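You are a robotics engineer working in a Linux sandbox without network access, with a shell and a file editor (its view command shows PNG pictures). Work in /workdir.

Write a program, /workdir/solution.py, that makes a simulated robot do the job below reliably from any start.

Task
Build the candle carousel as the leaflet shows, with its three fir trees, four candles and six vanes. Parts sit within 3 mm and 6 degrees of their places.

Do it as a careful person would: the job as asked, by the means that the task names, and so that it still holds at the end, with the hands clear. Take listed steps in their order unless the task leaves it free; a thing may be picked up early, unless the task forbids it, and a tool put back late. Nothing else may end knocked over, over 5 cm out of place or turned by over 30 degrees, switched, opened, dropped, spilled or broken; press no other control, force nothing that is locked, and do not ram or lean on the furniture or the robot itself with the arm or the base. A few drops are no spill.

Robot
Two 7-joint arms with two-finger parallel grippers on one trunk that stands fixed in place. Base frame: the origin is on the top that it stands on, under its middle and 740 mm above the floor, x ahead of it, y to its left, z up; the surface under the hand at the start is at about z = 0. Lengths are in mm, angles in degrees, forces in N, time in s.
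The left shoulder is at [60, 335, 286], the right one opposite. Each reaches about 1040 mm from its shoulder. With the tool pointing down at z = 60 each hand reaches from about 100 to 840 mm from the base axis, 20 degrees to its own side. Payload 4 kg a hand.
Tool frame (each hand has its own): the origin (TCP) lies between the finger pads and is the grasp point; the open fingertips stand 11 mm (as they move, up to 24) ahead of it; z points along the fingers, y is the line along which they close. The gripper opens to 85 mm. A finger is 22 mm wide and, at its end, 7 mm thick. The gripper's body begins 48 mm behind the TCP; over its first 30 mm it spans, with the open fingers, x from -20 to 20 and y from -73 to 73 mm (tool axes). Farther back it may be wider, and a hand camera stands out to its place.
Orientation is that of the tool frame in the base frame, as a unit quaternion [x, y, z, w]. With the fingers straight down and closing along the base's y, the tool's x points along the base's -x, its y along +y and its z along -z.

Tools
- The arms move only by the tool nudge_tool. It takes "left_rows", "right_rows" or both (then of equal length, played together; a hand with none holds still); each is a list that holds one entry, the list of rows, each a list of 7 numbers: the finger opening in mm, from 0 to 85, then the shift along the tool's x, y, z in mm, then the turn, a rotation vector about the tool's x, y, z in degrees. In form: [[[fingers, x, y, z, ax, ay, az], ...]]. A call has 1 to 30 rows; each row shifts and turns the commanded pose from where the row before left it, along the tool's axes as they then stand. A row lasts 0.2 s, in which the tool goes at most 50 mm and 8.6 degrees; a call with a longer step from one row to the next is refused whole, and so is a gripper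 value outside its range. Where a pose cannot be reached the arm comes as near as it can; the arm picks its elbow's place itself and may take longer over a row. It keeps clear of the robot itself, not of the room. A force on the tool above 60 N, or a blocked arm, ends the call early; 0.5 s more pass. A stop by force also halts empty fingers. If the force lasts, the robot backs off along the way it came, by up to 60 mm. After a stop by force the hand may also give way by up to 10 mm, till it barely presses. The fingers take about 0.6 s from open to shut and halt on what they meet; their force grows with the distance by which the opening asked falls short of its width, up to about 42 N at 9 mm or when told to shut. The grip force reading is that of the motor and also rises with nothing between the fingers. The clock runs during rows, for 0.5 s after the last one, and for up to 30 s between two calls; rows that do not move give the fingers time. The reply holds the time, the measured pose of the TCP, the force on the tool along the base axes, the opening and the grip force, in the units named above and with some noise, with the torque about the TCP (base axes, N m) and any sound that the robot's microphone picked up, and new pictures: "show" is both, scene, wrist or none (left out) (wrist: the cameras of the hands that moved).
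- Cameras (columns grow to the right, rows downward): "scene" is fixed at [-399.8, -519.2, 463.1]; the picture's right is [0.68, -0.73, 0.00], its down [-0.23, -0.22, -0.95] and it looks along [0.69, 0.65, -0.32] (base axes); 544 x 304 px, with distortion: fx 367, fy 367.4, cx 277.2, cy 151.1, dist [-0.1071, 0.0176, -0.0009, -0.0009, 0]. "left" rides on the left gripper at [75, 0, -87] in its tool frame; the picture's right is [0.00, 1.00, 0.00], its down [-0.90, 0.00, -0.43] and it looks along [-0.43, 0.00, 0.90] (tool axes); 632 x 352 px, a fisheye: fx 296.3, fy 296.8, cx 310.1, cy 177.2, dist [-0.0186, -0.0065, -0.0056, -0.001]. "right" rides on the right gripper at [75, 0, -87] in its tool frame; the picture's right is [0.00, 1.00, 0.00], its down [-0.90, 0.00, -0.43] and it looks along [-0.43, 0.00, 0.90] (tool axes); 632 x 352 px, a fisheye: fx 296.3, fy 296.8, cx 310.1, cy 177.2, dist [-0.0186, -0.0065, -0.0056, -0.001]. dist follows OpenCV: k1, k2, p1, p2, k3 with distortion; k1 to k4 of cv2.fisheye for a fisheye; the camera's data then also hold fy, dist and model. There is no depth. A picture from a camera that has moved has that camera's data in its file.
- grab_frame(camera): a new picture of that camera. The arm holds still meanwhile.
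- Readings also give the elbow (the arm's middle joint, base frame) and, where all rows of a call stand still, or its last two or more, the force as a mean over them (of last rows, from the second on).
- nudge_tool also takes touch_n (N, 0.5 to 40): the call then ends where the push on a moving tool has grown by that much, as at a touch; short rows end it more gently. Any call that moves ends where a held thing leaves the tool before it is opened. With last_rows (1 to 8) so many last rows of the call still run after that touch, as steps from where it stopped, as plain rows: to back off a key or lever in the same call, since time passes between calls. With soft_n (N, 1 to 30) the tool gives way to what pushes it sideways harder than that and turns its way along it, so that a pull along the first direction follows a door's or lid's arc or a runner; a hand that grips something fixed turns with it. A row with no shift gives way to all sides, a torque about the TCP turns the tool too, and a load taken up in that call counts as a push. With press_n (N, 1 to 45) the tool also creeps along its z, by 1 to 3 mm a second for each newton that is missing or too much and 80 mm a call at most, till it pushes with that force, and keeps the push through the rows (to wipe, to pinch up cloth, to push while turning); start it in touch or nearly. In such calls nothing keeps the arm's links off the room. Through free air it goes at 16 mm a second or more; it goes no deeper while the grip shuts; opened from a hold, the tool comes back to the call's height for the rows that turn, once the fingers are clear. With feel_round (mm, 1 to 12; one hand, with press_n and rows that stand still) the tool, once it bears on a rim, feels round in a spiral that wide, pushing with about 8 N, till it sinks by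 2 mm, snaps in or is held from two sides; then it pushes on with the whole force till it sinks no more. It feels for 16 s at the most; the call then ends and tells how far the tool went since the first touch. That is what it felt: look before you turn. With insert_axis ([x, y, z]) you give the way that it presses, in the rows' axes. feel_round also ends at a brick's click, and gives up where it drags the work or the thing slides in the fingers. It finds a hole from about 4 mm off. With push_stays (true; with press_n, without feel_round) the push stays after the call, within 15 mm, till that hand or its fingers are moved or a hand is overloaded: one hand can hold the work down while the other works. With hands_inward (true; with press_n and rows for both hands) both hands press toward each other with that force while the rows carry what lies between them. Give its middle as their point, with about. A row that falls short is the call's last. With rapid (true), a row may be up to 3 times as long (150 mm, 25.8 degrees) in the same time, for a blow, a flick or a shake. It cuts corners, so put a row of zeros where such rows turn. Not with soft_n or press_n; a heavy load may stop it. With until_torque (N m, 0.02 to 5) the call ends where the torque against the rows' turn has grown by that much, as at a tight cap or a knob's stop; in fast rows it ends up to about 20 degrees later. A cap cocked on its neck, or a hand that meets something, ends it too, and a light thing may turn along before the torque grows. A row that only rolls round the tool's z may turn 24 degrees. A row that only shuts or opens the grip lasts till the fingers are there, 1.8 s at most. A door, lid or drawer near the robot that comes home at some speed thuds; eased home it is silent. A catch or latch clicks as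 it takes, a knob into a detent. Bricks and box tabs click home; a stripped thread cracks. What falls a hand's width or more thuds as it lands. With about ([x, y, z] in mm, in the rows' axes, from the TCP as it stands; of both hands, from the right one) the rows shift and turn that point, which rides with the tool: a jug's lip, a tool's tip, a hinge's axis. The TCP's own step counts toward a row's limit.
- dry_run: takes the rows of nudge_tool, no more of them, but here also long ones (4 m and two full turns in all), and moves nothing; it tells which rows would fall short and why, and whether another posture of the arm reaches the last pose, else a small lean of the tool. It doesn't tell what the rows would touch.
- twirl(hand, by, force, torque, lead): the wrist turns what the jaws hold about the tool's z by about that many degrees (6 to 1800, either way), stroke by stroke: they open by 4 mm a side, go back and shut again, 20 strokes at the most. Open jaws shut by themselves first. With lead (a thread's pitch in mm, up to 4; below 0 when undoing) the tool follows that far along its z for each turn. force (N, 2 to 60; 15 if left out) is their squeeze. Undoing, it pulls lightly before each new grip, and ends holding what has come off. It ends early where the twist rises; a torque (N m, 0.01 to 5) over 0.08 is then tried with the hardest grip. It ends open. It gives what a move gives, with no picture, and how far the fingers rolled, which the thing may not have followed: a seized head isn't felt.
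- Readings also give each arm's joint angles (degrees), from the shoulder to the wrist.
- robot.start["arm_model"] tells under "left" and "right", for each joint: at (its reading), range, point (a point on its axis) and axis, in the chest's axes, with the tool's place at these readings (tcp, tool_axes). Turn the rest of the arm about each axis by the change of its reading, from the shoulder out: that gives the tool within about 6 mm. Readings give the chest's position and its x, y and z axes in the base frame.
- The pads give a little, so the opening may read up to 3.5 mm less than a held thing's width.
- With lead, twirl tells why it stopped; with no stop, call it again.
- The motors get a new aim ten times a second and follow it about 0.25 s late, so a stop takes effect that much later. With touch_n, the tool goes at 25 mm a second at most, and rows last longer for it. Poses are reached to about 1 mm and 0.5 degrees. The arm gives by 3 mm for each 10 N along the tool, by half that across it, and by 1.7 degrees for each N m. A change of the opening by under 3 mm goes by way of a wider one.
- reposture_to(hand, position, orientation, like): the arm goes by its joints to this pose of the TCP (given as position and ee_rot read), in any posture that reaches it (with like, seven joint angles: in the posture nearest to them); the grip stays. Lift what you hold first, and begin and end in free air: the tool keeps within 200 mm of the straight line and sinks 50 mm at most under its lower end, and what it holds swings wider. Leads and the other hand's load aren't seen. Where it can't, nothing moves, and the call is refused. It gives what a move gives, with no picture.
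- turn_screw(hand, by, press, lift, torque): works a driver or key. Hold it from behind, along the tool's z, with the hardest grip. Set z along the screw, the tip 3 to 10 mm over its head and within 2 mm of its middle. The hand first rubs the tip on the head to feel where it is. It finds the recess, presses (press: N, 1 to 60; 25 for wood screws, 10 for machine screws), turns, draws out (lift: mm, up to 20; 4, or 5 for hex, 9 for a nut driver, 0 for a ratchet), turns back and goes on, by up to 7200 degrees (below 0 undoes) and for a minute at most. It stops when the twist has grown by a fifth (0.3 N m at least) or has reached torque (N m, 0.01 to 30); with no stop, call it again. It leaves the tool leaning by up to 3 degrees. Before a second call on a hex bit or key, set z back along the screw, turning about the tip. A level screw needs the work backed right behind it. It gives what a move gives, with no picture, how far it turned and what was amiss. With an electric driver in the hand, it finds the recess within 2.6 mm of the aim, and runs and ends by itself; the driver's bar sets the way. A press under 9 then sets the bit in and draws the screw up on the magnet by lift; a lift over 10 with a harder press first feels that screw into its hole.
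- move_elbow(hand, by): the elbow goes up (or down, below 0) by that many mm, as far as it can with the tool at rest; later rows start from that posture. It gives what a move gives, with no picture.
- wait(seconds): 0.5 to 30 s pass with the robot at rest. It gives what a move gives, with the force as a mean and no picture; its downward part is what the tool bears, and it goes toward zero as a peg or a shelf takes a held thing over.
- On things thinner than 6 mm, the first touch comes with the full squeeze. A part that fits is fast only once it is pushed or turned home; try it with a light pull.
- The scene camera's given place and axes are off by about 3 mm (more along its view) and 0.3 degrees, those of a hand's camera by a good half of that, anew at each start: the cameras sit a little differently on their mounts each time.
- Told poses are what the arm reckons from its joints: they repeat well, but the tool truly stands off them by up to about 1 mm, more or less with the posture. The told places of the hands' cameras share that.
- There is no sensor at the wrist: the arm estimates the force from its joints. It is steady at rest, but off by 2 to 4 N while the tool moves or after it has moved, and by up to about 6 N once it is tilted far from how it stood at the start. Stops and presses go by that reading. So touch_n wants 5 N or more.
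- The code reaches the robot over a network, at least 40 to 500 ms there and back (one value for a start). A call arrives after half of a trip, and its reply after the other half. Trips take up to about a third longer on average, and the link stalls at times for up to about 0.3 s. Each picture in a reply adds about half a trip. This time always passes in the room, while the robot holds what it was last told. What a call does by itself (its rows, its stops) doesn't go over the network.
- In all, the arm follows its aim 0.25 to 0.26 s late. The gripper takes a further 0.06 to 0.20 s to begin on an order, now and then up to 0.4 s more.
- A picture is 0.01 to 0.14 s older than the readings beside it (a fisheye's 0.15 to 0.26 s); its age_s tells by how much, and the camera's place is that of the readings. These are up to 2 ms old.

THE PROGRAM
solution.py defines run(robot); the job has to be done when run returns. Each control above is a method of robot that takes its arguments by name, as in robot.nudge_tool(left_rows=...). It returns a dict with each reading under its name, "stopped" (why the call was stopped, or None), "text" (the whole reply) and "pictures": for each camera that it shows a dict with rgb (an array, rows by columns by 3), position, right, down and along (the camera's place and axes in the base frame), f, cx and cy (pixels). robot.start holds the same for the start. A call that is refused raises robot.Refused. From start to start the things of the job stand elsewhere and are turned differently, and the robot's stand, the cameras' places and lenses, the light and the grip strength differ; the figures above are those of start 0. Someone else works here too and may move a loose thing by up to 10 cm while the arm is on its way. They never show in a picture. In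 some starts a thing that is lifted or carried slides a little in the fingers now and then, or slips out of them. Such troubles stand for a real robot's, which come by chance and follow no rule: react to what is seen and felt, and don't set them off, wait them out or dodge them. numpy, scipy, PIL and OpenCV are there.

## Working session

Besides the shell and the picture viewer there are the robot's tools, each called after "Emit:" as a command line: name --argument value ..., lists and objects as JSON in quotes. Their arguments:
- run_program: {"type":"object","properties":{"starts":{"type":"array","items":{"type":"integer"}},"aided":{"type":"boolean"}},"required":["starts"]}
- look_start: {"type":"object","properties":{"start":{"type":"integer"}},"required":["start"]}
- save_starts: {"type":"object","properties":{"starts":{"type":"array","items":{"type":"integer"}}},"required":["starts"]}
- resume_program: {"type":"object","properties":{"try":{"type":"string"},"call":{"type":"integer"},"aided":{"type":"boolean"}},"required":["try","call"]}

Start 0 reads:
clock: 0.0
left_position: [505.8, 542.0, 304.1]
left_ee_rot: [0.0, 1.0, 0.0, 0.0]
left_force: [0.0, 0.0, 0.0]
left_wrist_torque: [0.0, 0.0, 0.0]
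left_finger_gap: 85.1
left_grasp_force: 0.1
left_joint angles: [0.1, 29.4, 44.0, 74.6, -20.0, 83.7, -137.7]
left_elbow: [269.9, 336.9, 649.9]
right_position: [376.1, 1.4, 266.0]
right_ee_rot: [0.0, 1.0, 0.001, 0.001]
right_force: [0.0, 0.0, 0.0]
right_wrist_torque: [0.0, 0.0, 0.0]
right_finger_gap: 85.1
right_grasp_force: 0.1
right_joint angles: [44.3, 22.4, -2.7, 86.1, 1.1, 71.4, 132.8]
right_elbow: [178.1, -222.1, 674.9]
chest position: [0.1, -0.2, 285.8]
chest axes: [[1.0, 0.0, 0.0], [0.0, 1.0, 0.0], [0.0, 0.0, 1.0]]
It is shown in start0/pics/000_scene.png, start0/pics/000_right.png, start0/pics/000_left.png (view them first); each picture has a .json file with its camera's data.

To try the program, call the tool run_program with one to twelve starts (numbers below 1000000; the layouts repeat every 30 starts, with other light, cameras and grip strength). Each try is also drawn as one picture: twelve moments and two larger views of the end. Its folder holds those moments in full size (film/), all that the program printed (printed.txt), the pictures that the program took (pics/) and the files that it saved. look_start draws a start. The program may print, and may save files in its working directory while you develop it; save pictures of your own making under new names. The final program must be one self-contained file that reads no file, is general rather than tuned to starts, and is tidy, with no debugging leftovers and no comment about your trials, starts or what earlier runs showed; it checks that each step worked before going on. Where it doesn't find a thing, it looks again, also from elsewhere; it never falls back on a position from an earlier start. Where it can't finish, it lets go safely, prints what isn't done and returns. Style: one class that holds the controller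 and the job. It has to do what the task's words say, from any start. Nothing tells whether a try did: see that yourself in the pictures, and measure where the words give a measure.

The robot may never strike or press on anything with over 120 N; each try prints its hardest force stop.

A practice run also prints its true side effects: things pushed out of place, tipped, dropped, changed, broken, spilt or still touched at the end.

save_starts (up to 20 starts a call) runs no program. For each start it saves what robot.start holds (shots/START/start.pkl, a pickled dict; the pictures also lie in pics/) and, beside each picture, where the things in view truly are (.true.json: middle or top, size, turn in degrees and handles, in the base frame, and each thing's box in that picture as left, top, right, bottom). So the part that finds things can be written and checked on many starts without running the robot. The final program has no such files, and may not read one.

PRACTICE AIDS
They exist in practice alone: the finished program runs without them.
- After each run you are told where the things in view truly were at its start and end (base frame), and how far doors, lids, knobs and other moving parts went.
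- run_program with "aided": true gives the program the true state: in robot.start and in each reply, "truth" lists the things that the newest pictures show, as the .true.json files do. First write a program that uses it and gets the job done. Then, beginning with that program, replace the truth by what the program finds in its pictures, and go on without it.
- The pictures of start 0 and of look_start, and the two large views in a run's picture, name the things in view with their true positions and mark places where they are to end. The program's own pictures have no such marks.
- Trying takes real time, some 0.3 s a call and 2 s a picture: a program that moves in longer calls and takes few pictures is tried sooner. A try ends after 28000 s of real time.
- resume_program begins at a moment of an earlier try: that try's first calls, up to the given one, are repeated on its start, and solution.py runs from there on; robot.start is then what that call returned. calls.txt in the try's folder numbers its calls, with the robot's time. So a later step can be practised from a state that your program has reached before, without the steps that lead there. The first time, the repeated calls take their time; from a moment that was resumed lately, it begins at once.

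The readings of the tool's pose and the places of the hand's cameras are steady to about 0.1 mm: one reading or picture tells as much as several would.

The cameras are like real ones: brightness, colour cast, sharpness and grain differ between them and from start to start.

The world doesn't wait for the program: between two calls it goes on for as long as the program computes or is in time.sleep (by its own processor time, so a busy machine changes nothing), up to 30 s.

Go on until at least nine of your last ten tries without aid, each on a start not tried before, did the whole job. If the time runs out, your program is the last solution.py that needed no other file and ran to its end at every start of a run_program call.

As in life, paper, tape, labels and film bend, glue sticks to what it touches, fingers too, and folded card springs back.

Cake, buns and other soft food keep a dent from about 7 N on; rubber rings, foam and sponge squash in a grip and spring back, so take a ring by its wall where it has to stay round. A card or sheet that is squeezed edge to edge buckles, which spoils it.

```bash
cd /workdir; ls -laR . | head -50; nproc; free -g; python3 -c "import cv2,scipy,numpy;print(cv2.__version__,scipy.__version__,numpy.__version__)"; for f in start0/pics/*.json; do echo $f; cat $f; echo; done
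```

```text
.:
total 16
drwxr-xr-x  4 agent agent 4096 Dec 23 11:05 .
drwxr-xr-x 22 root  root  4096 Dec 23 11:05 ..
drwxr-xr-x  2 agent agent 4096 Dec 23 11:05 pics
drwxr-xr-x  3 agent agent 4096 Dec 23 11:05 start0

./pics:
total 8
drwxr-xr-x 2 agent agent 4096 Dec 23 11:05 .
drwxr-xr-x 4 agent agent 4096 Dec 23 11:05 ..

./start0:
total 12
drwxr-xr-x 3 agent agent 4096 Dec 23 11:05 .
drwxr-xr-x 4 agent agent 4096 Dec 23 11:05 ..
drwxr-xr-x 2 agent agent 4096 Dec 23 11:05 pics

./start0/pics:
total 900
drwxr-xr-x 2 agent agent   4096 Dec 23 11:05 .
drwxr-xr-x 3 agent agent   4096 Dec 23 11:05 ..
-rw-r--r-- 1 agent agent    270 Jan  1  1970 000_left.json
-rw-r--r-- 1 agent agent 338406 Jan  1  1970 000_left.png
-rw-r--r-- 1 agent agent    268 Jan  1  1970 000_right.json
-rw-r--r-- 1 agent agent 308757 Jan  1  1970 000_right.png
-rw-r--r-- 1 agent agent    276 Jan  1  1970 000_scene.json
-rw-r--r-- 1 agent agent 245784 Jan  1  1970 000_scene.png
2
               total        used        free      shared  buff/cache   available
Mem:               3           0           3           0           0           3
Swap:              0           0           0
4.12.0 1.16.1 2.3.5
start0/pics/000_left.json
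{"position": [431.1, 542.5, 390.9], "right": [-0.0012, 1.0, 0.0009], "down": [0.9027, 0.0006, 0.4304], "along": [0.4304, 0.0013, -0.9027], "f": 296.3, "cx": 310.1, "cy": 177.2, "fy": 296.8, "dist": [-0.0186, -0.0065, -0.0056, -0.001], "model": "fisheye", "age_s": 0.219}
start0/pics/000_right.json
{"position": [301.1, 1.9, 353.3], "right": [-0.0006, 1.0, 0.0019], "down": [0.9022, -0.0003, 0.4313], "along": [0.4313, 0.002, -0.9021], "f": 296.3, "cx": 310.1, "cy": 177.2, "fy": 296.8, "dist": [-0.0186, -0.0065, -0.0056, -0.001], "model": "fisheye", "age_s": 0.209}
start0/pics/000_scene.json
{"position": [-399.8, -519.2, 463.1], "right": [0.6837, -0.7298, 0.0], "down": [-0.2342, -0.2194, -0.9471], "along": [0.6912, 0.6475, -0.321], "f": 367.0, "cx": 277.2, "cy": 151.1, "fy": 367.4, "dist": [-0.1071, 0.0176, -0.0009, -0.0009, 0], "model": "radial", "age_s": 0.047}
```

View /workdir/start0/pics/000_scene.png

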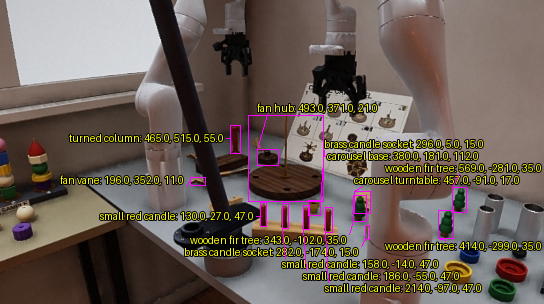

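View /workdir/start0/pics/000_right.png

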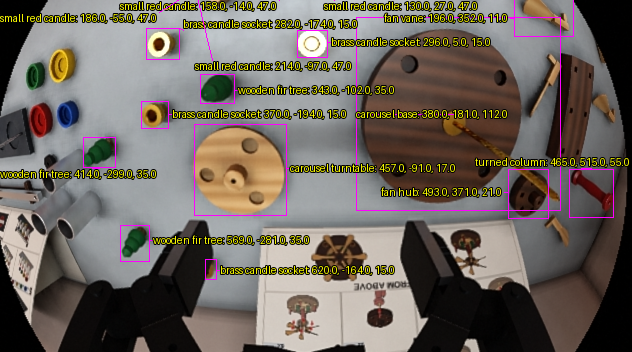

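View /workdir/start0/pics/000_left.png

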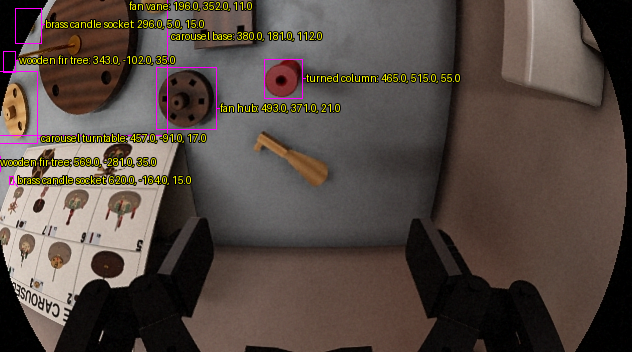

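Emit:
save_starts --starts '[0,1,2,3,4,5,6,7,8,9,10,11,12,13,14,15,16,17,18,19]'

```text
shots/0: start.pkl, pics/000_scene.true.json, pics/000_right.true.json, pics/000_left.true.json
shots/1: start.pkl, pics/000_scene.true.json, pics/000_right.true.json, pics/000_left.true.json
shots/2: start.pkl, pics/000_scene.true.json, pics/000_right.true.json, pics/000_left.true.json
shots/3: start.pkl, pics/000_scene.true.json, pics/000_right.true.json, pics/000_left.true.json
shots/4: start.pkl, pics/000_scene.true.json, pics/000_right.true.json, pics/000_left.true.json
shots/5: start.pkl, pics/000_scene.true.json, pics/000_right.true.json, pics/000_left.true.json
shots/6: start.pkl, pics/000_scene.true.json, pics/000_right.true.json, pics/000_left.true.json
shots/7: start.pkl, pics/000_scene.true.json, pics/000_right.true.json, pics/000_left.true.json
shots/8: start.pkl, pics/000_scene.true.json, pics/000_right.true.json, pics/000_left.true.json
shots/9: start.pkl, pics/000_scene.true.json, pics/000_right.true.json, pics/000_left.true.json
shots/10: start.pkl, pics/000_scene.true.json, pics/000_right.true.json, pics/000_left.true.json
shots/11: start.pkl, pics/000_scene.true.json, pics/000_right.true.json, pics/000_left.true.json
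shots/12: start.pkl, pics/000_scene.true.json, pics/000_right.true.json, pics/000_left.true.json
shots/13: start.pkl, pics/000_scene.true.json, pics/000_right.true.json, pics/000_left.true.json
shots/14: start.pkl, pics/000_scene.true.json, pics/000_right.true.json, pics/000_left.true.json
shots/15: start.pkl, pics/000_scene.true.json, pics/000_right.true.json, pics/000_left.true.json
shots/16: start.pkl, pics/000_scene.true.json, pics/000_right.true.json, pics/000_left.true.json
shots/17: start.pkl, pics/000_scene.true.json, pics/000_right.true.json, pics/000_left.true.json
shots/18: start.pkl, pics/000_scene.true.json, pics/000_right.true.json, pics/000_left.true.json
shots/19: start.pkl, pics/000_scene.true.json, pics/000_right.true.json, pics/000_left.true.json
```

```bash
cd /workdir; ls -laR shots/0; for c in scene right left; do echo == $c; cat shots/0/pics/000_$c.true.json; echo; done; python3 -c "
import pickle
d=pickle.load(open('shots/0/start.pkl','rb'))
for k,v in d.items():
    if k!='pictures': print(k,':',v)
print({k:{kk:(vv if kk!='rgb' else vv.shape) for kk,vv in v.items()} for k,v in d['pictures'].items()})
"
```

```text
shots/0:
total 1808
drwxr-xr-x  3 agent agent    4096 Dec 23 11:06 .
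drwxr-xr-x 22 agent agent    4096 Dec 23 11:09 ..
drwxr-xr-x  2 agent agent    4096 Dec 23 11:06 pics
-rw-r--r--  1 agent agent 1835854 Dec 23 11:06 start.pkl

shots/0/pics:
total 880
drwxr-xr-x 2 agent agent   4096 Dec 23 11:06 .
drwxr-xr-x 3 agent agent   4096 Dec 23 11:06 ..
-rw-r--r-- 1 agent agent    270 Jan  1  1970 000_left.json
-rw-r--r-- 1 agent agent 342073 Jan  1  1970 000_left.png
-rw-r--r-- 1 agent agent   2538 Jan  1  1970 000_left.true.json
-rw-r--r-- 1 agent agent    268 Jan  1  1970 000_right.json
-rw-r--r-- 1 agent agent 290806 Jan  1  1970 000_right.png
-rw-r--r-- 1 agent agent   2756 Jan  1  1970 000_right.true.json
-rw-r--r-- 1 agent agent    276 Jan  1  1970 000_scene.json
-rw-r--r-- 1 agent agent 233397 Jan  1  1970 000_scene.png
-rw-r--r-- 1 agent agent   2705 Jan  1  1970 000_scene.true.json
== scene
{"time_s": 0.0, "things": [{"name": "carousel base", "centre": [380.0, 181.0, 112.0], "size": [230.0, 230.0, 224.0], "yaw": -90.0, "tilt": 0, "foot_top_z": [0.0, 224.0], "box": [248, 115, 323, 201]}, {"name": "carousel turntable", "centre": [457.0, -91.0, 17.0], "size": [124.0, 124.0, 34.0], "yaw": -87.0, "tilt": 0, "foot_top_z": [0.0, 34.0], "box": [354, 191, 370, 213]}, {"name": "wooden fir tree", "centre": [569.0, -281.0, 35.0], "size": [32.0, 32.0, 69.0], "yaw": -174.0, "tilt": 0, "foot_top_z": [0.0, 69.0], "box": [452, 187, 466, 212]}, {"name": "wooden fir tree", "centre": [414.0, -299.0, 35.0], "size": [32.0, 32.0, 69.0], "yaw": 0.0, "tilt": 0, "foot_top_z": [0.0, 69.0], "box": [438, 210, 453, 238]}, {"name": "wooden fir tree", "centre": [343.0, -102.0, 35.0], "size": [32.0, 32.0, 69.0], "yaw": -3.0, "tilt": 0, "foot_top_z": [0.0, 69.0], "box": [353, 195, 366, 221]}, {"name": "brass candle socket", "centre": [282.0, -174.0, 15.0], "size": [30.0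, 30.0, 30.0], "yaw": 47.0, "tilt": 0, "foot_top_z": [0.0, 30.0], "box": [365, 225, 369, 239]}, {"name": "small red candle", "centre": [130.0, 27.0, 47.0], "size": [14.0, 14.0, 77.0], "yaw": -56.0, "tilt": 0, "foot_top_z": [8.0, 85.0], "box": [260, 202, 266, 226]}, {"name": "brass candle socket", "centre": [370.0, -194.0, 15.0], "size": [30.0, 30.0, 30.0], "yaw": -7.0, "tilt": 0, "foot_top_z": [0.0, 30.0]}, {"name": "small red candle", "centre": [158.0, -14.0, 47.0], "size": [14.0, 14.0, 77.0], "yaw": -56.0, "tilt": 0, "foot_top_z": [8.0, 85.0], "box": [282, 203, 288, 228]}, {"name": "brass candle socket", "centre": [296.0, 5.0, 15.0], "size": [30.0, 30.0, 30.0], "yaw": 145.0, "tilt": 0, "foot_top_z": [0.0, 30.0], "box": [308, 200, 320, 215]}, {"name": "small red candle", "centre": [186.0, -55.0, 47.0], "size": [14.0, 14.0, 77.0], "yaw": -56.0, "tilt": 0, "foot_top_z": [8.0, 85.0], "box": [303, 205, 309, 229]}, {"name": "brass candle socket", "centre": [620.0, -164.0, 15.0], "size": [30.0, 30.0, 30.0], "yaw": -147.0, "tilt": 0, "foot_top_z": [0.0, 30.0]}, {"name": "small red candle", "centre": [214.0, -97.0, 47.0], "size": [14.0, 14.0, 77.0], "yaw": -56.0, "tilt": 0, "foot_top_z": [8.0, 85.0], "box": [325, 207, 332, 232]}, {"name": "turned column", "centre": [465.0, 515.0, 55.0], "size": [32.0, 32.0, 110.0], "yaw": 34.0, "tilt": 0, "foot_top_z": [0.0, 110.0], "box": [230, 125, 240, 153]}, {"name": "fan hub", "centre": [493.0, 371.0, 21.0], "size": [78.0, 78.0, 42.0], "yaw": -98.0, "tilt": 0, "foot_top_z": [0.0, 42.0], "box": [257, 149, 278, 165]}, {"name": "fan vane", "centre": [196.0, 352.0, 11.0], "size": [110.0, 34.0, 35.0], "yaw": -94.0, "tilt": 82, "foot_top_z": [-13.0, 35.0], "box": [190, 177, 205, 185]}]}
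== right
{"time_s": 0.0, "things": [{"name": "carousel base", "centre": [380.0, 181.0, 112.0], "size": [230.0, 230.0, 224.0], "yaw": -90.0, "tilt": 0, "foot_top_z": [0.0, 224.0], "box": [356, 17, 560, 210]}, {"name": "carousel turntable", "centre": [457.0, -91.0, 17.0], "size": [124.0, 124.0, 34.0], "yaw": -87.0, "tilt": 0, "foot_top_z": [0.0, 34.0], "box": [194, 124, 286, 215]}, {"name": "wooden fir tree", "centre": [569.0, -281.0, 35.0], "size": [32.0, 32.0, 69.0], "yaw": -174.0, "tilt": 0, "foot_top_z": [0.0, 69.0], "box": [120, 225, 149, 261]}, {"name": "wooden fir tree", "centre": [414.0, -299.0, 35.0], "size": [32.0, 32.0, 69.0], "yaw": 0.0, "tilt": 0, "foot_top_z": [0.0, 69.0], "box": [83, 137, 115, 167]}, {"name": "wooden fir tree", "centre": [343.0, -102.0, 35.0], "size": [32.0, 32.0, 69.0], "yaw": -3.0, "tilt": 0, "foot_top_z": [0.0, 69.0], "box": [200, 74, 234, 103]}, {"name": "brass candle socket", "centre": [282.0, -174.0, 15.0], "size": [30.0, 30.0, 30.0], "yaw": 47.0, "tilt": 0, "foot_top_z": [0.0, 30.0], "box": [146, 28, 179, 59]}, {"name": "small red candle", "centre": [130.0, 27.0, 47.0], "size": [14.0, 14.0, 77.0], "yaw": -56.0, "tilt": 0, "foot_top_z": [8.0, 85.0], "box": [324, -111, 345, -82]}, {"name": "brass candle socket", "centre": [370.0, -194.0, 15.0], "size": [30.0, 30.0, 30.0], "yaw": -7.0, "tilt": 0, "foot_top_z": [0.0, 30.0], "box": [141, 101, 168, 128]}, {"name": "small red candle", "centre": [158.0, -14.0, 47.0], "size": [14.0, 14.0, 77.0], "yaw": -56.0, "tilt": 0, "foot_top_z": [8.0, 85.0], "box": [283, -91, 302, -63]}, {"name": "brass candle socket", "centre": [296.0, 5.0, 15.0], "size": [30.0, 30.0, 30.0], "yaw": 145.0, "tilt": 0, "foot_top_z": [0.0, 30.0], "box": [297, 30, 327, 57]}, {"name": "small red candle", "centre": [186.0, -55.0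, 47.0], "size": [14.0, 14.0, 77.0], "yaw": -56.0, "tilt": 0, "foot_top_z": [8.0, 85.0], "box": [237, -68, 266, -38]}, {"name": "brass candle socket", "centre": [620.0, -164.0, 15.0], "size": [30.0, 30.0, 30.0], "yaw": -147.0, "tilt": 0, "foot_top_z": [0.0, 30.0], "box": [205, 259, 216, 279]}, {"name": "small red candle", "centre": [214.0, -97.0, 47.0], "size": [14.0, 14.0, 77.0], "yaw": -56.0, "tilt": 0, "foot_top_z": [8.0, 85.0], "box": [195, -40, 230, -11]}, {"name": "turned column", "centre": [465.0, 515.0, 55.0], "size": [32.0, 32.0, 110.0], "yaw": 34.0, "tilt": 0, "foot_top_z": [0.0, 110.0], "box": [569, 169, 613, 217]}, {"name": "fan hub", "centre": [493.0, 371.0, 21.0], "size": [78.0, 78.0, 42.0], "yaw": -98.0, "tilt": 0, "foot_top_z": [0.0, 42.0], "box": [508, 169, 548, 218]}, {"name": "fan vane", "centre": [196.0, 352.0, 11.0], "size": [110.0, 34.0, 35.0], "yaw": -94.0, "tilt": 82, "foot_top_z": [-13.0, 35.0], "box": [514, -14, 573, 36]}]}
== left
{"time_s": 0.0, "things": [{"name": "carousel base", "centre": [380.0, 181.0, 112.0], "size": [230.0, 230.0, 224.0], "yaw": -90.0, "tilt": 0, "foot_top_z": [0.0, 224.0], "box": [-7, -57, 167, 135]}, {"name": "carousel turntable", "centre": [457.0, -91.0, 17.0], "size": [124.0, 124.0, 34.0], "yaw": -87.0, "tilt": 0, "foot_top_z": [0.0, 34.0], "box": [-2, 71, 37, 143]}, {"name": "wooden fir tree", "centre": [569.0, -281.0, 35.0], "size": [32.0, 32.0, 69.0], "yaw": -174.0, "tilt": 0, "foot_top_z": [0.0, 69.0], "box": [-9, 156, 0, 171]}, {"name": "wooden fir tree", "centre": [414.0, -299.0, 35.0], "size": [32.0, 32.0, 69.0], "yaw": 0.0, "tilt": 0, "foot_top_z": [0.0, 69.0]}, {"name": "wooden fir tree", "centre": [343.0, -102.0, 35.0], "size": [32.0, 32.0, 69.0], "yaw": -3.0, "tilt": 0, "foot_top_z": [0.0, 69.0], "box": [3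, 51, 15, 72]}, {"name": "brass candle socket", "centre": [282.0, -174.0, 15.0], "size": [30.0, 30.0, 30.0], "yaw": 47.0, "tilt": 0, "foot_top_z": [0.0, 30.0]}, {"name": "small red candle", "centre": [130.0, 27.0, 47.0], "size": [14.0, 14.0, 77.0], "yaw": -56.0, "tilt": 0, "foot_top_z": [8.0, 85.0]}, {"name": "brass candle socket", "centre": [370.0, -194.0, 15.0], "size": [30.0, 30.0, 30.0], "yaw": -7.0, "tilt": 0, "foot_top_z": [0.0, 30.0]}, {"name": "small red candle", "centre": [158.0, -14.0, 47.0], "size": [14.0, 14.0, 77.0], "yaw": -56.0, "tilt": 0, "foot_top_z": [8.0, 85.0]}, {"name": "brass candle socket", "centre": [296.0, 5.0, 15.0], "size": [30.0, 30.0, 30.0], "yaw": 145.0, "tilt": 0, "foot_top_z": [0.0, 30.0], "box": [15, 8, 41, 43]}, {"name": "small red candle", "centre": [186.0, -55.0, 47.0], "size": [14.0, 14.0, 77.0], "yaw": -56.0, "tilt": 0, "foot_top_z": [8.0, 85.0]}, {"name": "brass candle socket", "centre": [620.0, -164.0, 15.0], "size": [30.0, 30.0, 30.0], "yaw": -147.0, "tilt": 0, "foot_top_z": [0.0, 30.0], "box": [9, 176, 13, 184]}, {"name": "small red candle", "centre": [214.0, -97.0, 47.0], "size": [14.0, 14.0, 77.0], "yaw": -56.0, "tilt": 0, "foot_top_z": [8.0, 85.0]}, {"name": "turned column", "centre": [465.0, 515.0, 55.0], "size": [32.0, 32.0, 110.0], "yaw": 34.0, "tilt": 0, "foot_top_z": [0.0, 110.0], "box": [264, 59, 302, 98]}, {"name": "fan hub", "centre": [493.0, 371.0, 21.0], "size": [78.0, 78.0, 42.0], "yaw": -98.0, "tilt": 0, "foot_top_z": [0.0, 42.0], "box": [156, 67, 216, 129]}, {"name": "fan vane", "centre": [196.0, 352.0, 11.0], "size": [110.0, 34.0, 35.0], "yaw": -94.0, "tilt": 82, "foot_top_z": [-13.0, 35.0], "box": [129, -112, 221, -64]}]}
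stopped : None
text : clock: 0.0
left_position: [505.8, 542.0, 304.1]
left_ee_rot: [0.0, 1.0, 0.0, 0.0]
left_force: [0.0, 0.0, 0.0]
left_wrist_torque: [0.0, 0.0, 0.0]
left_finger_gap: 85.1
left_grasp_force: 0.1
left_joint angles: [0.1, 29.4, 44.0, 74.6, -20.0, 83.7, -137.7]
left_elbow: [269.9, 336.9, 649.9]
right_position: [376.1, 1.4, 266.0]
right_ee_rot: [0.0, 1.0, 0.001, 0.001]
right_force: [0.0, 0.0, 0.0]
right_wrist_torque: [0.0, 0.0, 0.0]
right_finger_gap: 85.1
right_grasp_force: 0.1
right_joint angles: [44.3, 22.4, -2.7, 86.1, 1.1, 71.4, 132.8]
right_elbow: [178.1, -222.1, 674.9]
chest position: [0.1, -0.2, 285.8]
chest axes: [[1.0, 0.0, 0.0], [0.0, 1.0, 0.0], [0.0, 0.0, 1.0]]
clock : 0.0
left_position : [505.8, 542.0, 304.1]
left_ee_rot : [0.0, 1.0, 0.0, 0.0]
left_force : [0.0, 0.0, 0.0]
left_wrist_torque : [0.0, 0.0, 0.0]
left_finger_gap : 85.1
left_grasp_force : 0.1
left_joint angles : [0.1, 29.4, 44.0, 74.6, -20.0, 83.7, -137.7]
left_elbow : [269.9, 336.9, 649.9]
right_position : [376.1, 1.4, 266.0]
right_ee_rot : [0.0, 1.0, 0.001, 0.001]
right_force : [0.0, 0.0, 0.0]
right_wrist_torque : [0.0, 0.0, 0.0]
right_finger_gap : 85.1
right_grasp_force : 0.1
right_joint angles : [44.3, 22.4, -2.7, 86.1, 1.1, 71.4, 132.8]
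right_elbow : [178.1, -222.1, 674.9]
chest position : [0.1, -0.2, 285.8]
chest axes : [[1.0, 0.0, 0.0], [0.0, 1.0, 0.0], [0.0, 0.0, 1.0]]
arm_model : {'left': {'at': [0.06, 29.39, 43.96, 74.61, -20.05, 83.71, -137.75], 'range': [[-175.0, 175.0], [-126.0, 126.0], [-175.0, 175.0], [2.0, 145.0], [-175.0, 175.0], [-117.0, 117.0], [-175.0, 175.0]], 'point': [[60.0, 330.0, -128.3], [60.0, 335.4, 0.0], [163.2, 341.6, 183.3], [270.3, 336.9, 364.5], [427.5, 471.7, 339.5], [505.6, 542.4, 328.0], [505.7, 542.2, 160.5]], 'axis': [[0.0, 0.0, -1.0], [0.0011, 1.0, 0.0], [0.4907, -0.0005, 0.8713], [-0.6041, 0.7205, 0.3406], [0.7357, 0.6685, -0.1093], [-0.6725, 0.7401, -0.0001], [0.0003, 0.0001, -1.0]], 'slides': [False, False, False, False, False, False, False], 'tcp': [505.8, 542.2, 18.5], 'tool_axes': [[-1.0, -0.0002, -0.0003], [-0.0002, 1.0, 0.0001], [0.0003, 0.0001, -1.0]]}, 'right': {'at': [44.34, 22.37, -2.66, 86.14, 1.05, 71.42, 132.85], 'range': [[-175.0, 175.0], [-126.0, 126.0], [-175.0, 175.0], [2.0, 145.0], [-175.0, 175.0], [-117.0, 117.0], [-175.0, 175.0]], 'point': [[60.0, -330.0, -128.3], [63.8, -333.8, 0.0], [125.5, -282.4, 194.6], [178.1, -222.1, 389.2], [307.9, -72.9, 323.3], [376.2, 0.9, 289.7], [376.2, 1.2, 122.2]], 'axis': [[0.0, 0.0, 1.0], [-0.6989, 0.7152, 0.0], [-0.2722, -0.266, -0.9247], [-0.7288, 0.6845, 0.0176], [-0.6452, -0.6951, 0.3171], [-0.7329, 0.6804, 0.0002], [-0.001, -0.0014, 1.0]], 'slides': [False, False, False, False, False, False, False], 'tcp': [376.3, 1.4, -19.8], 'tool_axes': [[-1.0, 0.0004, -0.001], [0.0004, 1.0, 0.0014], [0.001, 0.0014, -1.0]]}}
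{'scene': {'position': array([-399.8, -519.2,  463.1]), 'right': array([ 0.6837, -0.7298,  0.    ]), 'down': array([-0.2342, -0.2194, -0.9471]), 'along': array([ 0.6912,  0.6475, -0.321 ]), 'f': 367.0, 'cx': 277.2, 'cy': 151.1, 'fy': 367.4, 'dist': array([-0.1071,  0.0176, -0.0009, -0.0009,  0.    ]), 'model': 'radial', 'age_s': 0.047, 'rgb': (304, 544, 3)}, 'right': {'position': array([301.1,   1.9, 353.3]), 'right': array([-6.0e-04,  1.0e+00,  1.9e-03]), 'down': array([ 9.022e-01, -3.000e-04,  4.313e-01]), 'along': array([ 0.4313,  0.002 , -0.9021]), 'f': 296.3, 'cx': 310.1, 'cy': 177.2, 'fy': 296.8, 'dist': array([-0.0186, -0.0065, -0.0056, -0.001 ]), 'model': 'fisheye', 'age_s': 0.209, 'rgb': (352, 632, 3)}, 'left': {'position': array([431.1, 542.5, 390.9]), 'right': array([-1.2e-03,  1.0e+00,  9.0e-04]), 'down': array([9.027e-01, 6.000e-04, 4.304e-01]), 'along': array([ 0.4304,  0.0013, -0.9027]), 'f': 296.3, 'cx': 310.1, 'cy': 177.2, 'fy': 296.8, 'dist': array([-0.0186, -0.0065, -0.0056, -0.001 ]), 'model': 'fisheye', 'age_s': 0.219, 'rgb': (352, 632, 3)}}
```

Emit:
save_starts --starts '[20,21,22,23,24,25,26,27,28,29]'

```text
shots/20: start.pkl, pics/000_scene.true.json, pics/000_right.true.json, pics/000_left.true.json
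shots/21: start.pkl, pics/000_scene.true.json, pics/000_right.true.json, pics/000_left.true.json
shots/22: start.pkl, pics/000_scene.true.json, pics/000_right.true.json, pics/000_left.true.json
shots/23: start.pkl, pics/000_scene.true.json, pics/000_right.true.json, pics/000_left.true.json
shots/24: start.pkl, pics/000_scene.true.json, pics/000_right.true.json, pics/000_left.true.json
shots/25: start.pkl, pics/000_scene.true.json, pics/000_right.true.json, pics/000_left.true.json
shots/26: start.pkl, pics/000_scene.true.json, pics/000_right.true.json, pics/000_left.true.json
shots/27: start.pkl, pics/000_scene.true.json, pics/000_right.true.json, pics/000_left.true.json
shots/28: start.pkl, pics/000_scene.true.json, pics/000_right.true.json, pics/000_left.true.json
shots/29: start.pkl, pics/000_scene.true.json, pics/000_right.true.json, pics/000_left.true.json
```

```bash
cd /workdir; mkdir -p v; cat > mont.py <<'E'
import sys,cv2,numpy as np
def mont(files,out,cols=3,scale=1.0):
    ims=[cv2.imread(f) if isinstance(f,str) else f for f in files]
    h=max(i.shape[0] for i in ims); w=max(i.shape[1] for i in ims)
    rows=(len(ims)+cols-1)//cols
    M=np.zeros((rows*h,cols*w,3),np.uint8)
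    for k,i in enumerate(ims):
        M[(k//cols)*h:(k//cols)*h+i.shape[0],(k%cols)*w:(k%cols)*w+i.shape[1]]=i
    if scale!=1: M=cv2.resize(M,None,fx=scale,fy=scale,interpolation=cv2.INTER_CUBIC if scale>1 else cv2.INTER_AREA)
    cv2.imwrite(out,M)
if __name__=='__main__':
    mont(sys.argv[4:],sys.argv[1],int(sys.argv[2]),float(sys.argv[3]))
E
python3 -c "
from mont import mont
for g in range(6):
    mont([f'shots/{s}/pics/000_{c}.png' for s in range(g*5,g*5+5) for c in ('scene','right','left')],f'v/m{g}.png')
"
python3 - <<'E'
import json,pickle
for s in range(30):
    T={}
    for c in ('scene','right','left'):
        for t in json.load(open(f'/workdir/shots/{s}/pics/000_{c}.true.json'))['things']:
            T[(t['name'],tuple(t['centre']))]=t
    d=pickle.load(open(f'/workdir/shots/{s}/start.pkl','rb'))
    print('S',s,d['left_position'],d['right_position'],d['chest position'],d['pictures']['right']['rgb'].shape,d['pictures']['right']['f'],d['pictures']['right'].get('model'),d['pictures']['scene']['rgb'].shape,d['pictures']['scene']['position'])
    by={}
    for (n,c),t in T.items(): by.setdefault(n,[]).append(t)
    print('   ',' | '.join(n.split()[-1]+' '+' '.join('(%d,%d)'%tuple(t['centre'][:2]) for t in ts) for n,ts in by.items()))
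E
```

```text
S 0 [505.8, 542.0, 304.1] [376.1, 1.4, 266.0] [0.1, -0.2, 285.8] (352, 632, 3) 296.3 fisheye (304, 544, 3) [-399.8 -519.2  463.1]
    base (380,181) | turntable (457,-91) | tree (569,-281) (414,-299) (343,-102) | socket (282,-174) (370,-194) (296,5) (620,-164) | candle (130,27) (158,-14) (186,-55) (214,-97) | column (465,515) | hub (493,371) | vane (196,352)
S 1 [440.4, 131.8, 246.5] [429.1, -165.5, 282.7] [-0.1, -0.1, 285.9] (352, 632, 3) 296.3 fisheye (304, 544, 3) [-94.3  11.9 809.6]
    base (379,22) | turntable (439,-194) | tree (409,-330) (488,-320) (430,-414) | socket (222,-387) (620,-202) (218,-13) (634,-300) | candle (275,-166) (278,-216) (281,-266) (284,-316) | column (466,353) | hub (472,224) | vane (181,393)
S 2 [423.0, 437.8, 270.1] [375.9, 13.3, 295.7] [0.0, 0.1, 285.9] (352, 632, 3) 296.3 fisheye (304, 544, 3) [-158.8 -239.2  882.3]
    base (401,245) | turntable (466,38) | tree (649,-47) (355,83) (454,-165) | socket (160,151) (109,-47) (579,-142) (499,-104) | candle (240,44) (254,-4) (268,-52) (282,-100) | column (465,453) | hub (190,363) | vane (265,639)
S 3 [510.9, 507.7, 323.2] [376.2, 1.8, 335.6] [-0.1, 0.0, 285.6] (352, 632, 3) 296.3 fisheye (304, 544, 3) [-300.9 -429.1  574. ]
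    base (385,211) | turntable (443,-14) | tree (335,-124) (708,-49) (493,-173) | socket (629,-66) (287,-15) (399,-186) (215,162) | candle (216,8) (209,-42) (202,-91) (195,-141) | column (645,558) | hub (504,410) | vane (318,650)
S 4 [447.9, 104.3, 283.3] [417.4, -193.8, 347.7] [-0.1, 0.0, 285.9] (352, 632, 3) 296.3 fisheye (304, 544, 3) [ -29.  -109.1 1105.9]
    base (379,45) | turntable (404,-207) | tree (593,-201) (546,-303) (446,-399) | socket (201,55) (137,-42) (236,-344) (414,-319) | candle (250,-120) (249,-170) (249,-220) (248,-270) | column (506,493) | hub (587,381) | vane (347,430)
S 5 [437.9, 548.4, 352.8] [373.2, 50.6, 340.1] [0.1, -0.2, 285.6] (352, 632, 3) 296.3 fisheye (304, 544, 3) [-315.6 -612.3 1024.2]
    base (394,353) | turntable (631,17) | tree (347,135) (448,2) (119,43) | socket (288,-32) (325,69) (276,185) (478,-90) | candle (212,256) (190,211) (168,166) (147,121) | column (158,746) | hub (504,560) | vane (189,404)
S 6 [393.6, 488.3, 354.2] [376.2, 15.5, 325.1] [0.2, 0.2, 285.9] (352, 632, 3) 296.3 fisheye (304, 544, 3) [ -81.  -243.4  943.2]
    base (384,243) | turntable (455,27) | tree (194,-85) (569,-30) (459,-202) | socket (151,65) (516,-111) (387,-80) (91,-2) | candle (283,55) (279,5) (275,-45) (271,-95) | column (345,641) | hub (500,571) | vane (185,700)
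S 7 [398.7, 457.5, 334.7] [370.2, 69.3, 329.6] [0.1, -0.1, 285.9] (352, 632, 3) 296.3 fisheye (304, 544, 3) [-106.4 -243.7 1007.3]
    base (340,205) | turntable (419,-30) | tree (571,-82) (329,-153) (430,-153) | socket (159,252) (523,-210) (263,-43) (255,-202) | candle (141,136) (131,87) (121,38) (110,-11) | column (623,484) | hub (454,410) | vane (73,537)
S 8 [543.2, 17.9, 344.8] [494.5, -418.6, 321.3] [0.1, 0.2, 285.8] (352, 632, 3) 296.3 fisheye (304, 544, 3) [-109.7 -947.  1048.2]
    base (376,-47) | turntable (427,-307) | tree (362,-488) (617,-385) (629,-452) | socket (178,-175) (584,-323) (223,-487) (445,-424) | candle (267,-270) (271,-320) (275,-370) (279,-419) | column (659,280) | hub (494,190) | vane (172,280)
S 9 [481.7, 250.5, 303.1] [451.0, -89.4, 265.9] [0.0, -0.0, 285.8] (352, 632, 3) 296.3 fisheye (304, 544, 3) [-295.7 -545.5 1154.6]
    base (279,105) | turntable (469,-130) | tree (457,81) (356,-372) (237,-95) | socket (441,211) (368,-112) (410,-306) (606,-192) | candle (311,-57) (305,-107) (299,-157) (294,-207) | column (596,447) | hub (474,379) | vane (230,450)
S 10 [543.3, -7.5, 332.1] [438.7, -484.2, 256.0] [-0.0, 0.1, 285.8] (352, 632, 3) 296.3 fisheye (304, 544, 3) [-319.  -975.9 1011.3]
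    base (391,-46) | turntable (454,-333) | tree (596,-368) (328,-470) (595,-306) | socket (224,-216) (681,-328) (641,-496) (421,-473) | candle (319,-217) (315,-267) (311,-317) (307,-366) | column (513,292) | hub (494,177) | vane (460,302)
S 11 [505.1, 199.4, 264.4] [366.4, -84.0, 345.7] [-0.1, 0.2, 285.7] (352, 632, 3) 296.3 fisheye (304, 544, 3) [ -216.8 -1117.8  1197. ]
    base (394,83) | turntable (445,-154) | tree (603,-162) (532,-309) (475,-318) | socket (237,-148) (398,-330) (675,-171) (165,-218) | candle (311,-91) (314,-141) (318,-191) (321,-241) | column (304,518) | hub (486,304) | vane (520,431)
S 12 [452.1, 83.6, 267.2] [464.2, -378.7, 299.9] [-0.1, 0.1, 285.9] (352, 632, 3) 296.3 fisheye (304, 544, 3) [ -25.5 -719.3  812.7]
    base (398,-50) | turntable (469,-280) | tree (606,-309) (243,-350) (589,-424) | socket (129,-168) (430,-511) (476,-443) (489,-391) | candle (355,-226) (351,-276) (346,-326) (341,-376) | column (705,247) | hub (495,161) | vane (151,242)
S 13 [443.3, 124.5, 258.1] [426.4, -172.4, 354.4] [0.0, 0.0, 285.9] (352, 632, 3) 296.3 fisheye (304, 544, 3) [ -839.3 -1686.7  1014.3]
    base (363,44) | turntable (464,-162) | tree (354,-243) (409,-324) (605,-227) | socket (277,-405) (485,-374) (364,-159) (208,-100) | candle (286,-119) (288,-169) (290,-219) (292,-269) | column (472,391) | hub (498,289) | vane (184,71)
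S 14 [449.2, 94.8, 267.9] [462.9, -285.6, 270.2] [0.0, 0.0, 285.9] (352, 632, 3) 296.3 fisheye (304, 544, 3) [ -403.5 -1517.6   478.3]
    base (404,36) | turntable (469,-180) | tree (287,-382) (584,-254) (319,-139) | socket (342,-274) (251,31) (373,-422) (420,-302) | candle (237,-101) (233,-151) (230,-201) (226,-251) | column (386,199) | hub (659,327) | vane (274,405)
S 15 [436.6, 144.2, 261.7] [481.9, -251.2, 253.9] [-0.0, 0.2, 285.9] (352, 632, 3) 296.3 fisheye (304, 544, 3) [ -68.  -155.9 1103. ]
    base (373,46) | turntable (444,-188) | tree (494,-402) (325,-274) (317,-375) | socket (408,-309) (329,-149) (425,-394) (142,-15) | candle (259,-126) (258,-176) (258,-226) (257,-276) | column (314,234) | hub (544,331) | vane (167,479)
S 16 [476.1, 558.1, 292.4] [374.1, 39.1, 353.2] [0.1, 0.1, 285.8] (352, 632, 3) 296.3 fisheye (304, 544, 3) [-254.9 -331.5  711.6]
    base (250,251) | turntable (434,31) | tree (501,-212) (586,-34) (614,-120) | socket (423,214) (90,164) (126,-49) (417,-82) | candle (292,30) (298,-20) (305,-69) (312,-119) | column (480,608) | hub (558,600) | vane (596,508)
S 17 [500.0, 378.1, 322.9] [452.4, -80.8, 287.6] [0.1, -0.0, 285.7] (352, 632, 3) 296.3 fisheye (304, 544, 3) [  19.2   36.4 1119.9]
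    base (393,151) | turntable (469,-80) | tree (589,-129) (466,-189) (341,-276) | socket (280,-261) (583,-315) (108,-105) (134,73) | candle (315,-50) (328,-99) (341,-147) (353,-195) | column (642,560) | hub (600,456) | vane (166,531)
S 18 [453.1, 581.9, 271.1] [375.7, 14.7, 334.0] [-0.0, -0.1, 285.7] (352, 632, 3) 296.3 fisheye (304, 544, 3) [ -43.3 -196.1  960.4]
    base (386,436) | turntable (465,129) | tree (140,49) (578,127) (81,192) | socket (292,47) (478,241) (124,266) (534,5) | candle (251,266) (249,216) (248,166) (247,116) | column (496,816) | hub (495,655) | vane (82,623)
S 19 [438.4, 615.3, 280.4] [373.4, 46.7, 262.2] [-0.1, -0.2, 285.8] (352, 632, 3) 296.3 fisheye (304, 544, 3) [-438.5 -550.3  959.6]
    base (363,268) | turntable (469,20) | tree (67,79) (383,-160) (452,-101) | socket (344,102) (620,-121) (462,-213) (70,183) | candle (305,38) (296,-11) (286,-60) (277,-109) | column (495,556) | hub (495,445) | vane (109,531)
S 20 [424.0, 460.8, 250.4] [371.8, 59.3, 273.8] [0.0, 0.1, 285.8] (352, 632, 3) 296.3 fisheye (304, 544, 3) [-129.  -251.3  824.7]
    base (402,358) | turntable (429,145) | tree (332,72) (556,48) (263,-95) | socket (429,30) (163,-19) (154,60) (506,-81) | candle (256,177) (255,127) (254,77) (253,27) | column (525,728) | hub (614,702) | vane (150,472)
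S 21 [468.7, 274.5, 354.8] [443.9, -121.5, 248.5] [0.1, 0.0, 286.1] (352, 632, 3) 296.3 fisheye (304, 544, 3) [   5.7  -37.  1144.8]
    base (348,81) | turntable (397,-150) | tree (540,-193) (276,-111) (435,-316) | socket (287,-261) (102,38) (314,-352) (497,-301) | candle (181,-94) (191,-143) (201,-192) (211,-241) | column (148,312) | hub (441,281) | vane (137,443)
S 22 [443.0, 315.4, 331.9] [376.3, -16.2, 250.3] [-0.1, -0.1, 285.7] (352, 632, 3) 296.3 fisheye (304, 544, 3) [-252.2 -550.9  674.5]
    base (323,176) | turntable (400,-32) | tree (65,-159) (283,-237) (540,-171) | socket (145,194) (412,-200) (492,-263) (149,267) | candle (232,9) (231,-41) (230,-91) (229,-141) | column (480,478) | hub (344,620) | vane (215,581)
S 23 [393.4, 375.1, 309.4] [451.5, -87.0, 246.5] [0.2, 0.0, 285.9] (352, 632, 3) 296.3 fisheye (304, 544, 3) [ 104.5  199.  1131.8]
    base (401,143) | turntable (301,-85) | tree (493,-293) (690,-127) (450,-157) | socket (172,-244) (266,-265) (480,-228) (505,-67) | candle (93,65) (121,24) (149,-18) (177,-59) | column (656,450) | hub (485,369) | vane (214,558)
S 24 [543.9, -8.1, 319.4] [533.4, -495.2, 253.1] [-0.1, -0.1, 285.7] (352, 632, 3) 296.3 fisheye (304, 544, 3) [-295.5 -905.6 1607.7]
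    base (390,-66) | turntable (460,-278) | tree (303,-492) (561,-423) | socket (306,105) (358,-344) (479,-395) (220,-166) | candle (257,-267) (257,-317) (257,-367) (258,-417) | column (102,215) | hub (185,93) | vane (200,258) (145,-62)
S 25 [438.0, 138.2, 270.5] [426.2, -172.3, 318.7] [-0.0, 0.1, 285.7] (352, 632, 3) 296.3 fisheye (304, 544, 3) [ 100.8 -825.6  595.4]
    base (383,33) | turntable (445,-212) | tree (588,-300) (574,-243) (409,-334) | socket (159,100) (173,26) (181,-37) (697,-339) | candle (281,-157) (278,-207) (275,-257) (272,-306) | column (651,311) | hub (479,220) | vane (325,512)
S 26 [390.5, 489.9, 344.8] [376.1, 14.1, 248.6] [-0.1, -0.1, 285.9] (352, 632, 3) 296.3 fisheye (304, 544, 3) [ -99.1  962.3 1002.8]
    base (361,547) | turntable (448,339) | tree (190,288) (492,208) (499,115) | socket (144,478) (174,412) (584,240) (394,147) | candle (310,379) (316,329) (321,279) (327,229) | column (500,858) | hub (634,869) | vane (146,979)
S 27 [429.0, 498.3, 276.2] [374.2, -39.7, 313.5] [0.0, -0.1, 285.7] (352, 632, 3) 296.3 fisheye (304, 544, 3) [  25.9   69.3 1142.5]
    base (398,188) | turntable (390,-53) | tree (553,-180) (368,-172) (198,-229) | socket (106,-71) (446,-187) (92,-234) (463,-274) | candle (257,-1) (261,-51) (265,-101) (270,-150) | column (348,512) | hub (629,463) | vane (137,205)
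S 28 [539.2, 66.0, 330.6] [423.5, -341.3, 281.3] [0.1, -0.0, 285.7] (352, 632, 3) 296.3 fisheye (304, 544, 3) [ -558.7 -1070.5  1396. ]
    base (357,-14) | turntable (412,-245) | tree (558,-254) (591,-431) (81,-220) | socket (159,-41) (405,-436) (503,-344) (211,-167) | candle (219,-237) (239,-283) (259,-329) (278,-375) | column (380,379) | hub (601,278) | vane (266,399)
S 29 [475.6, 262.6, 246.7] [435.8, -145.7, 335.0] [0.1, 0.0, 285.8] (352, 632, 3) 296.3 fisheye (304, 544, 3) [ -34.4  -89.7 1127. ]
    base (327,88) | turntable (388,-131) | tree (611,-187) (391,-295) (399,-365) | socket (268,-185) (283,-295) (481,-275) (33,-242) | candle (166,-27) (155,-76) (144,-124) (133,-173) | column (442,422) | hub (454,310) | vane (147,481)
```

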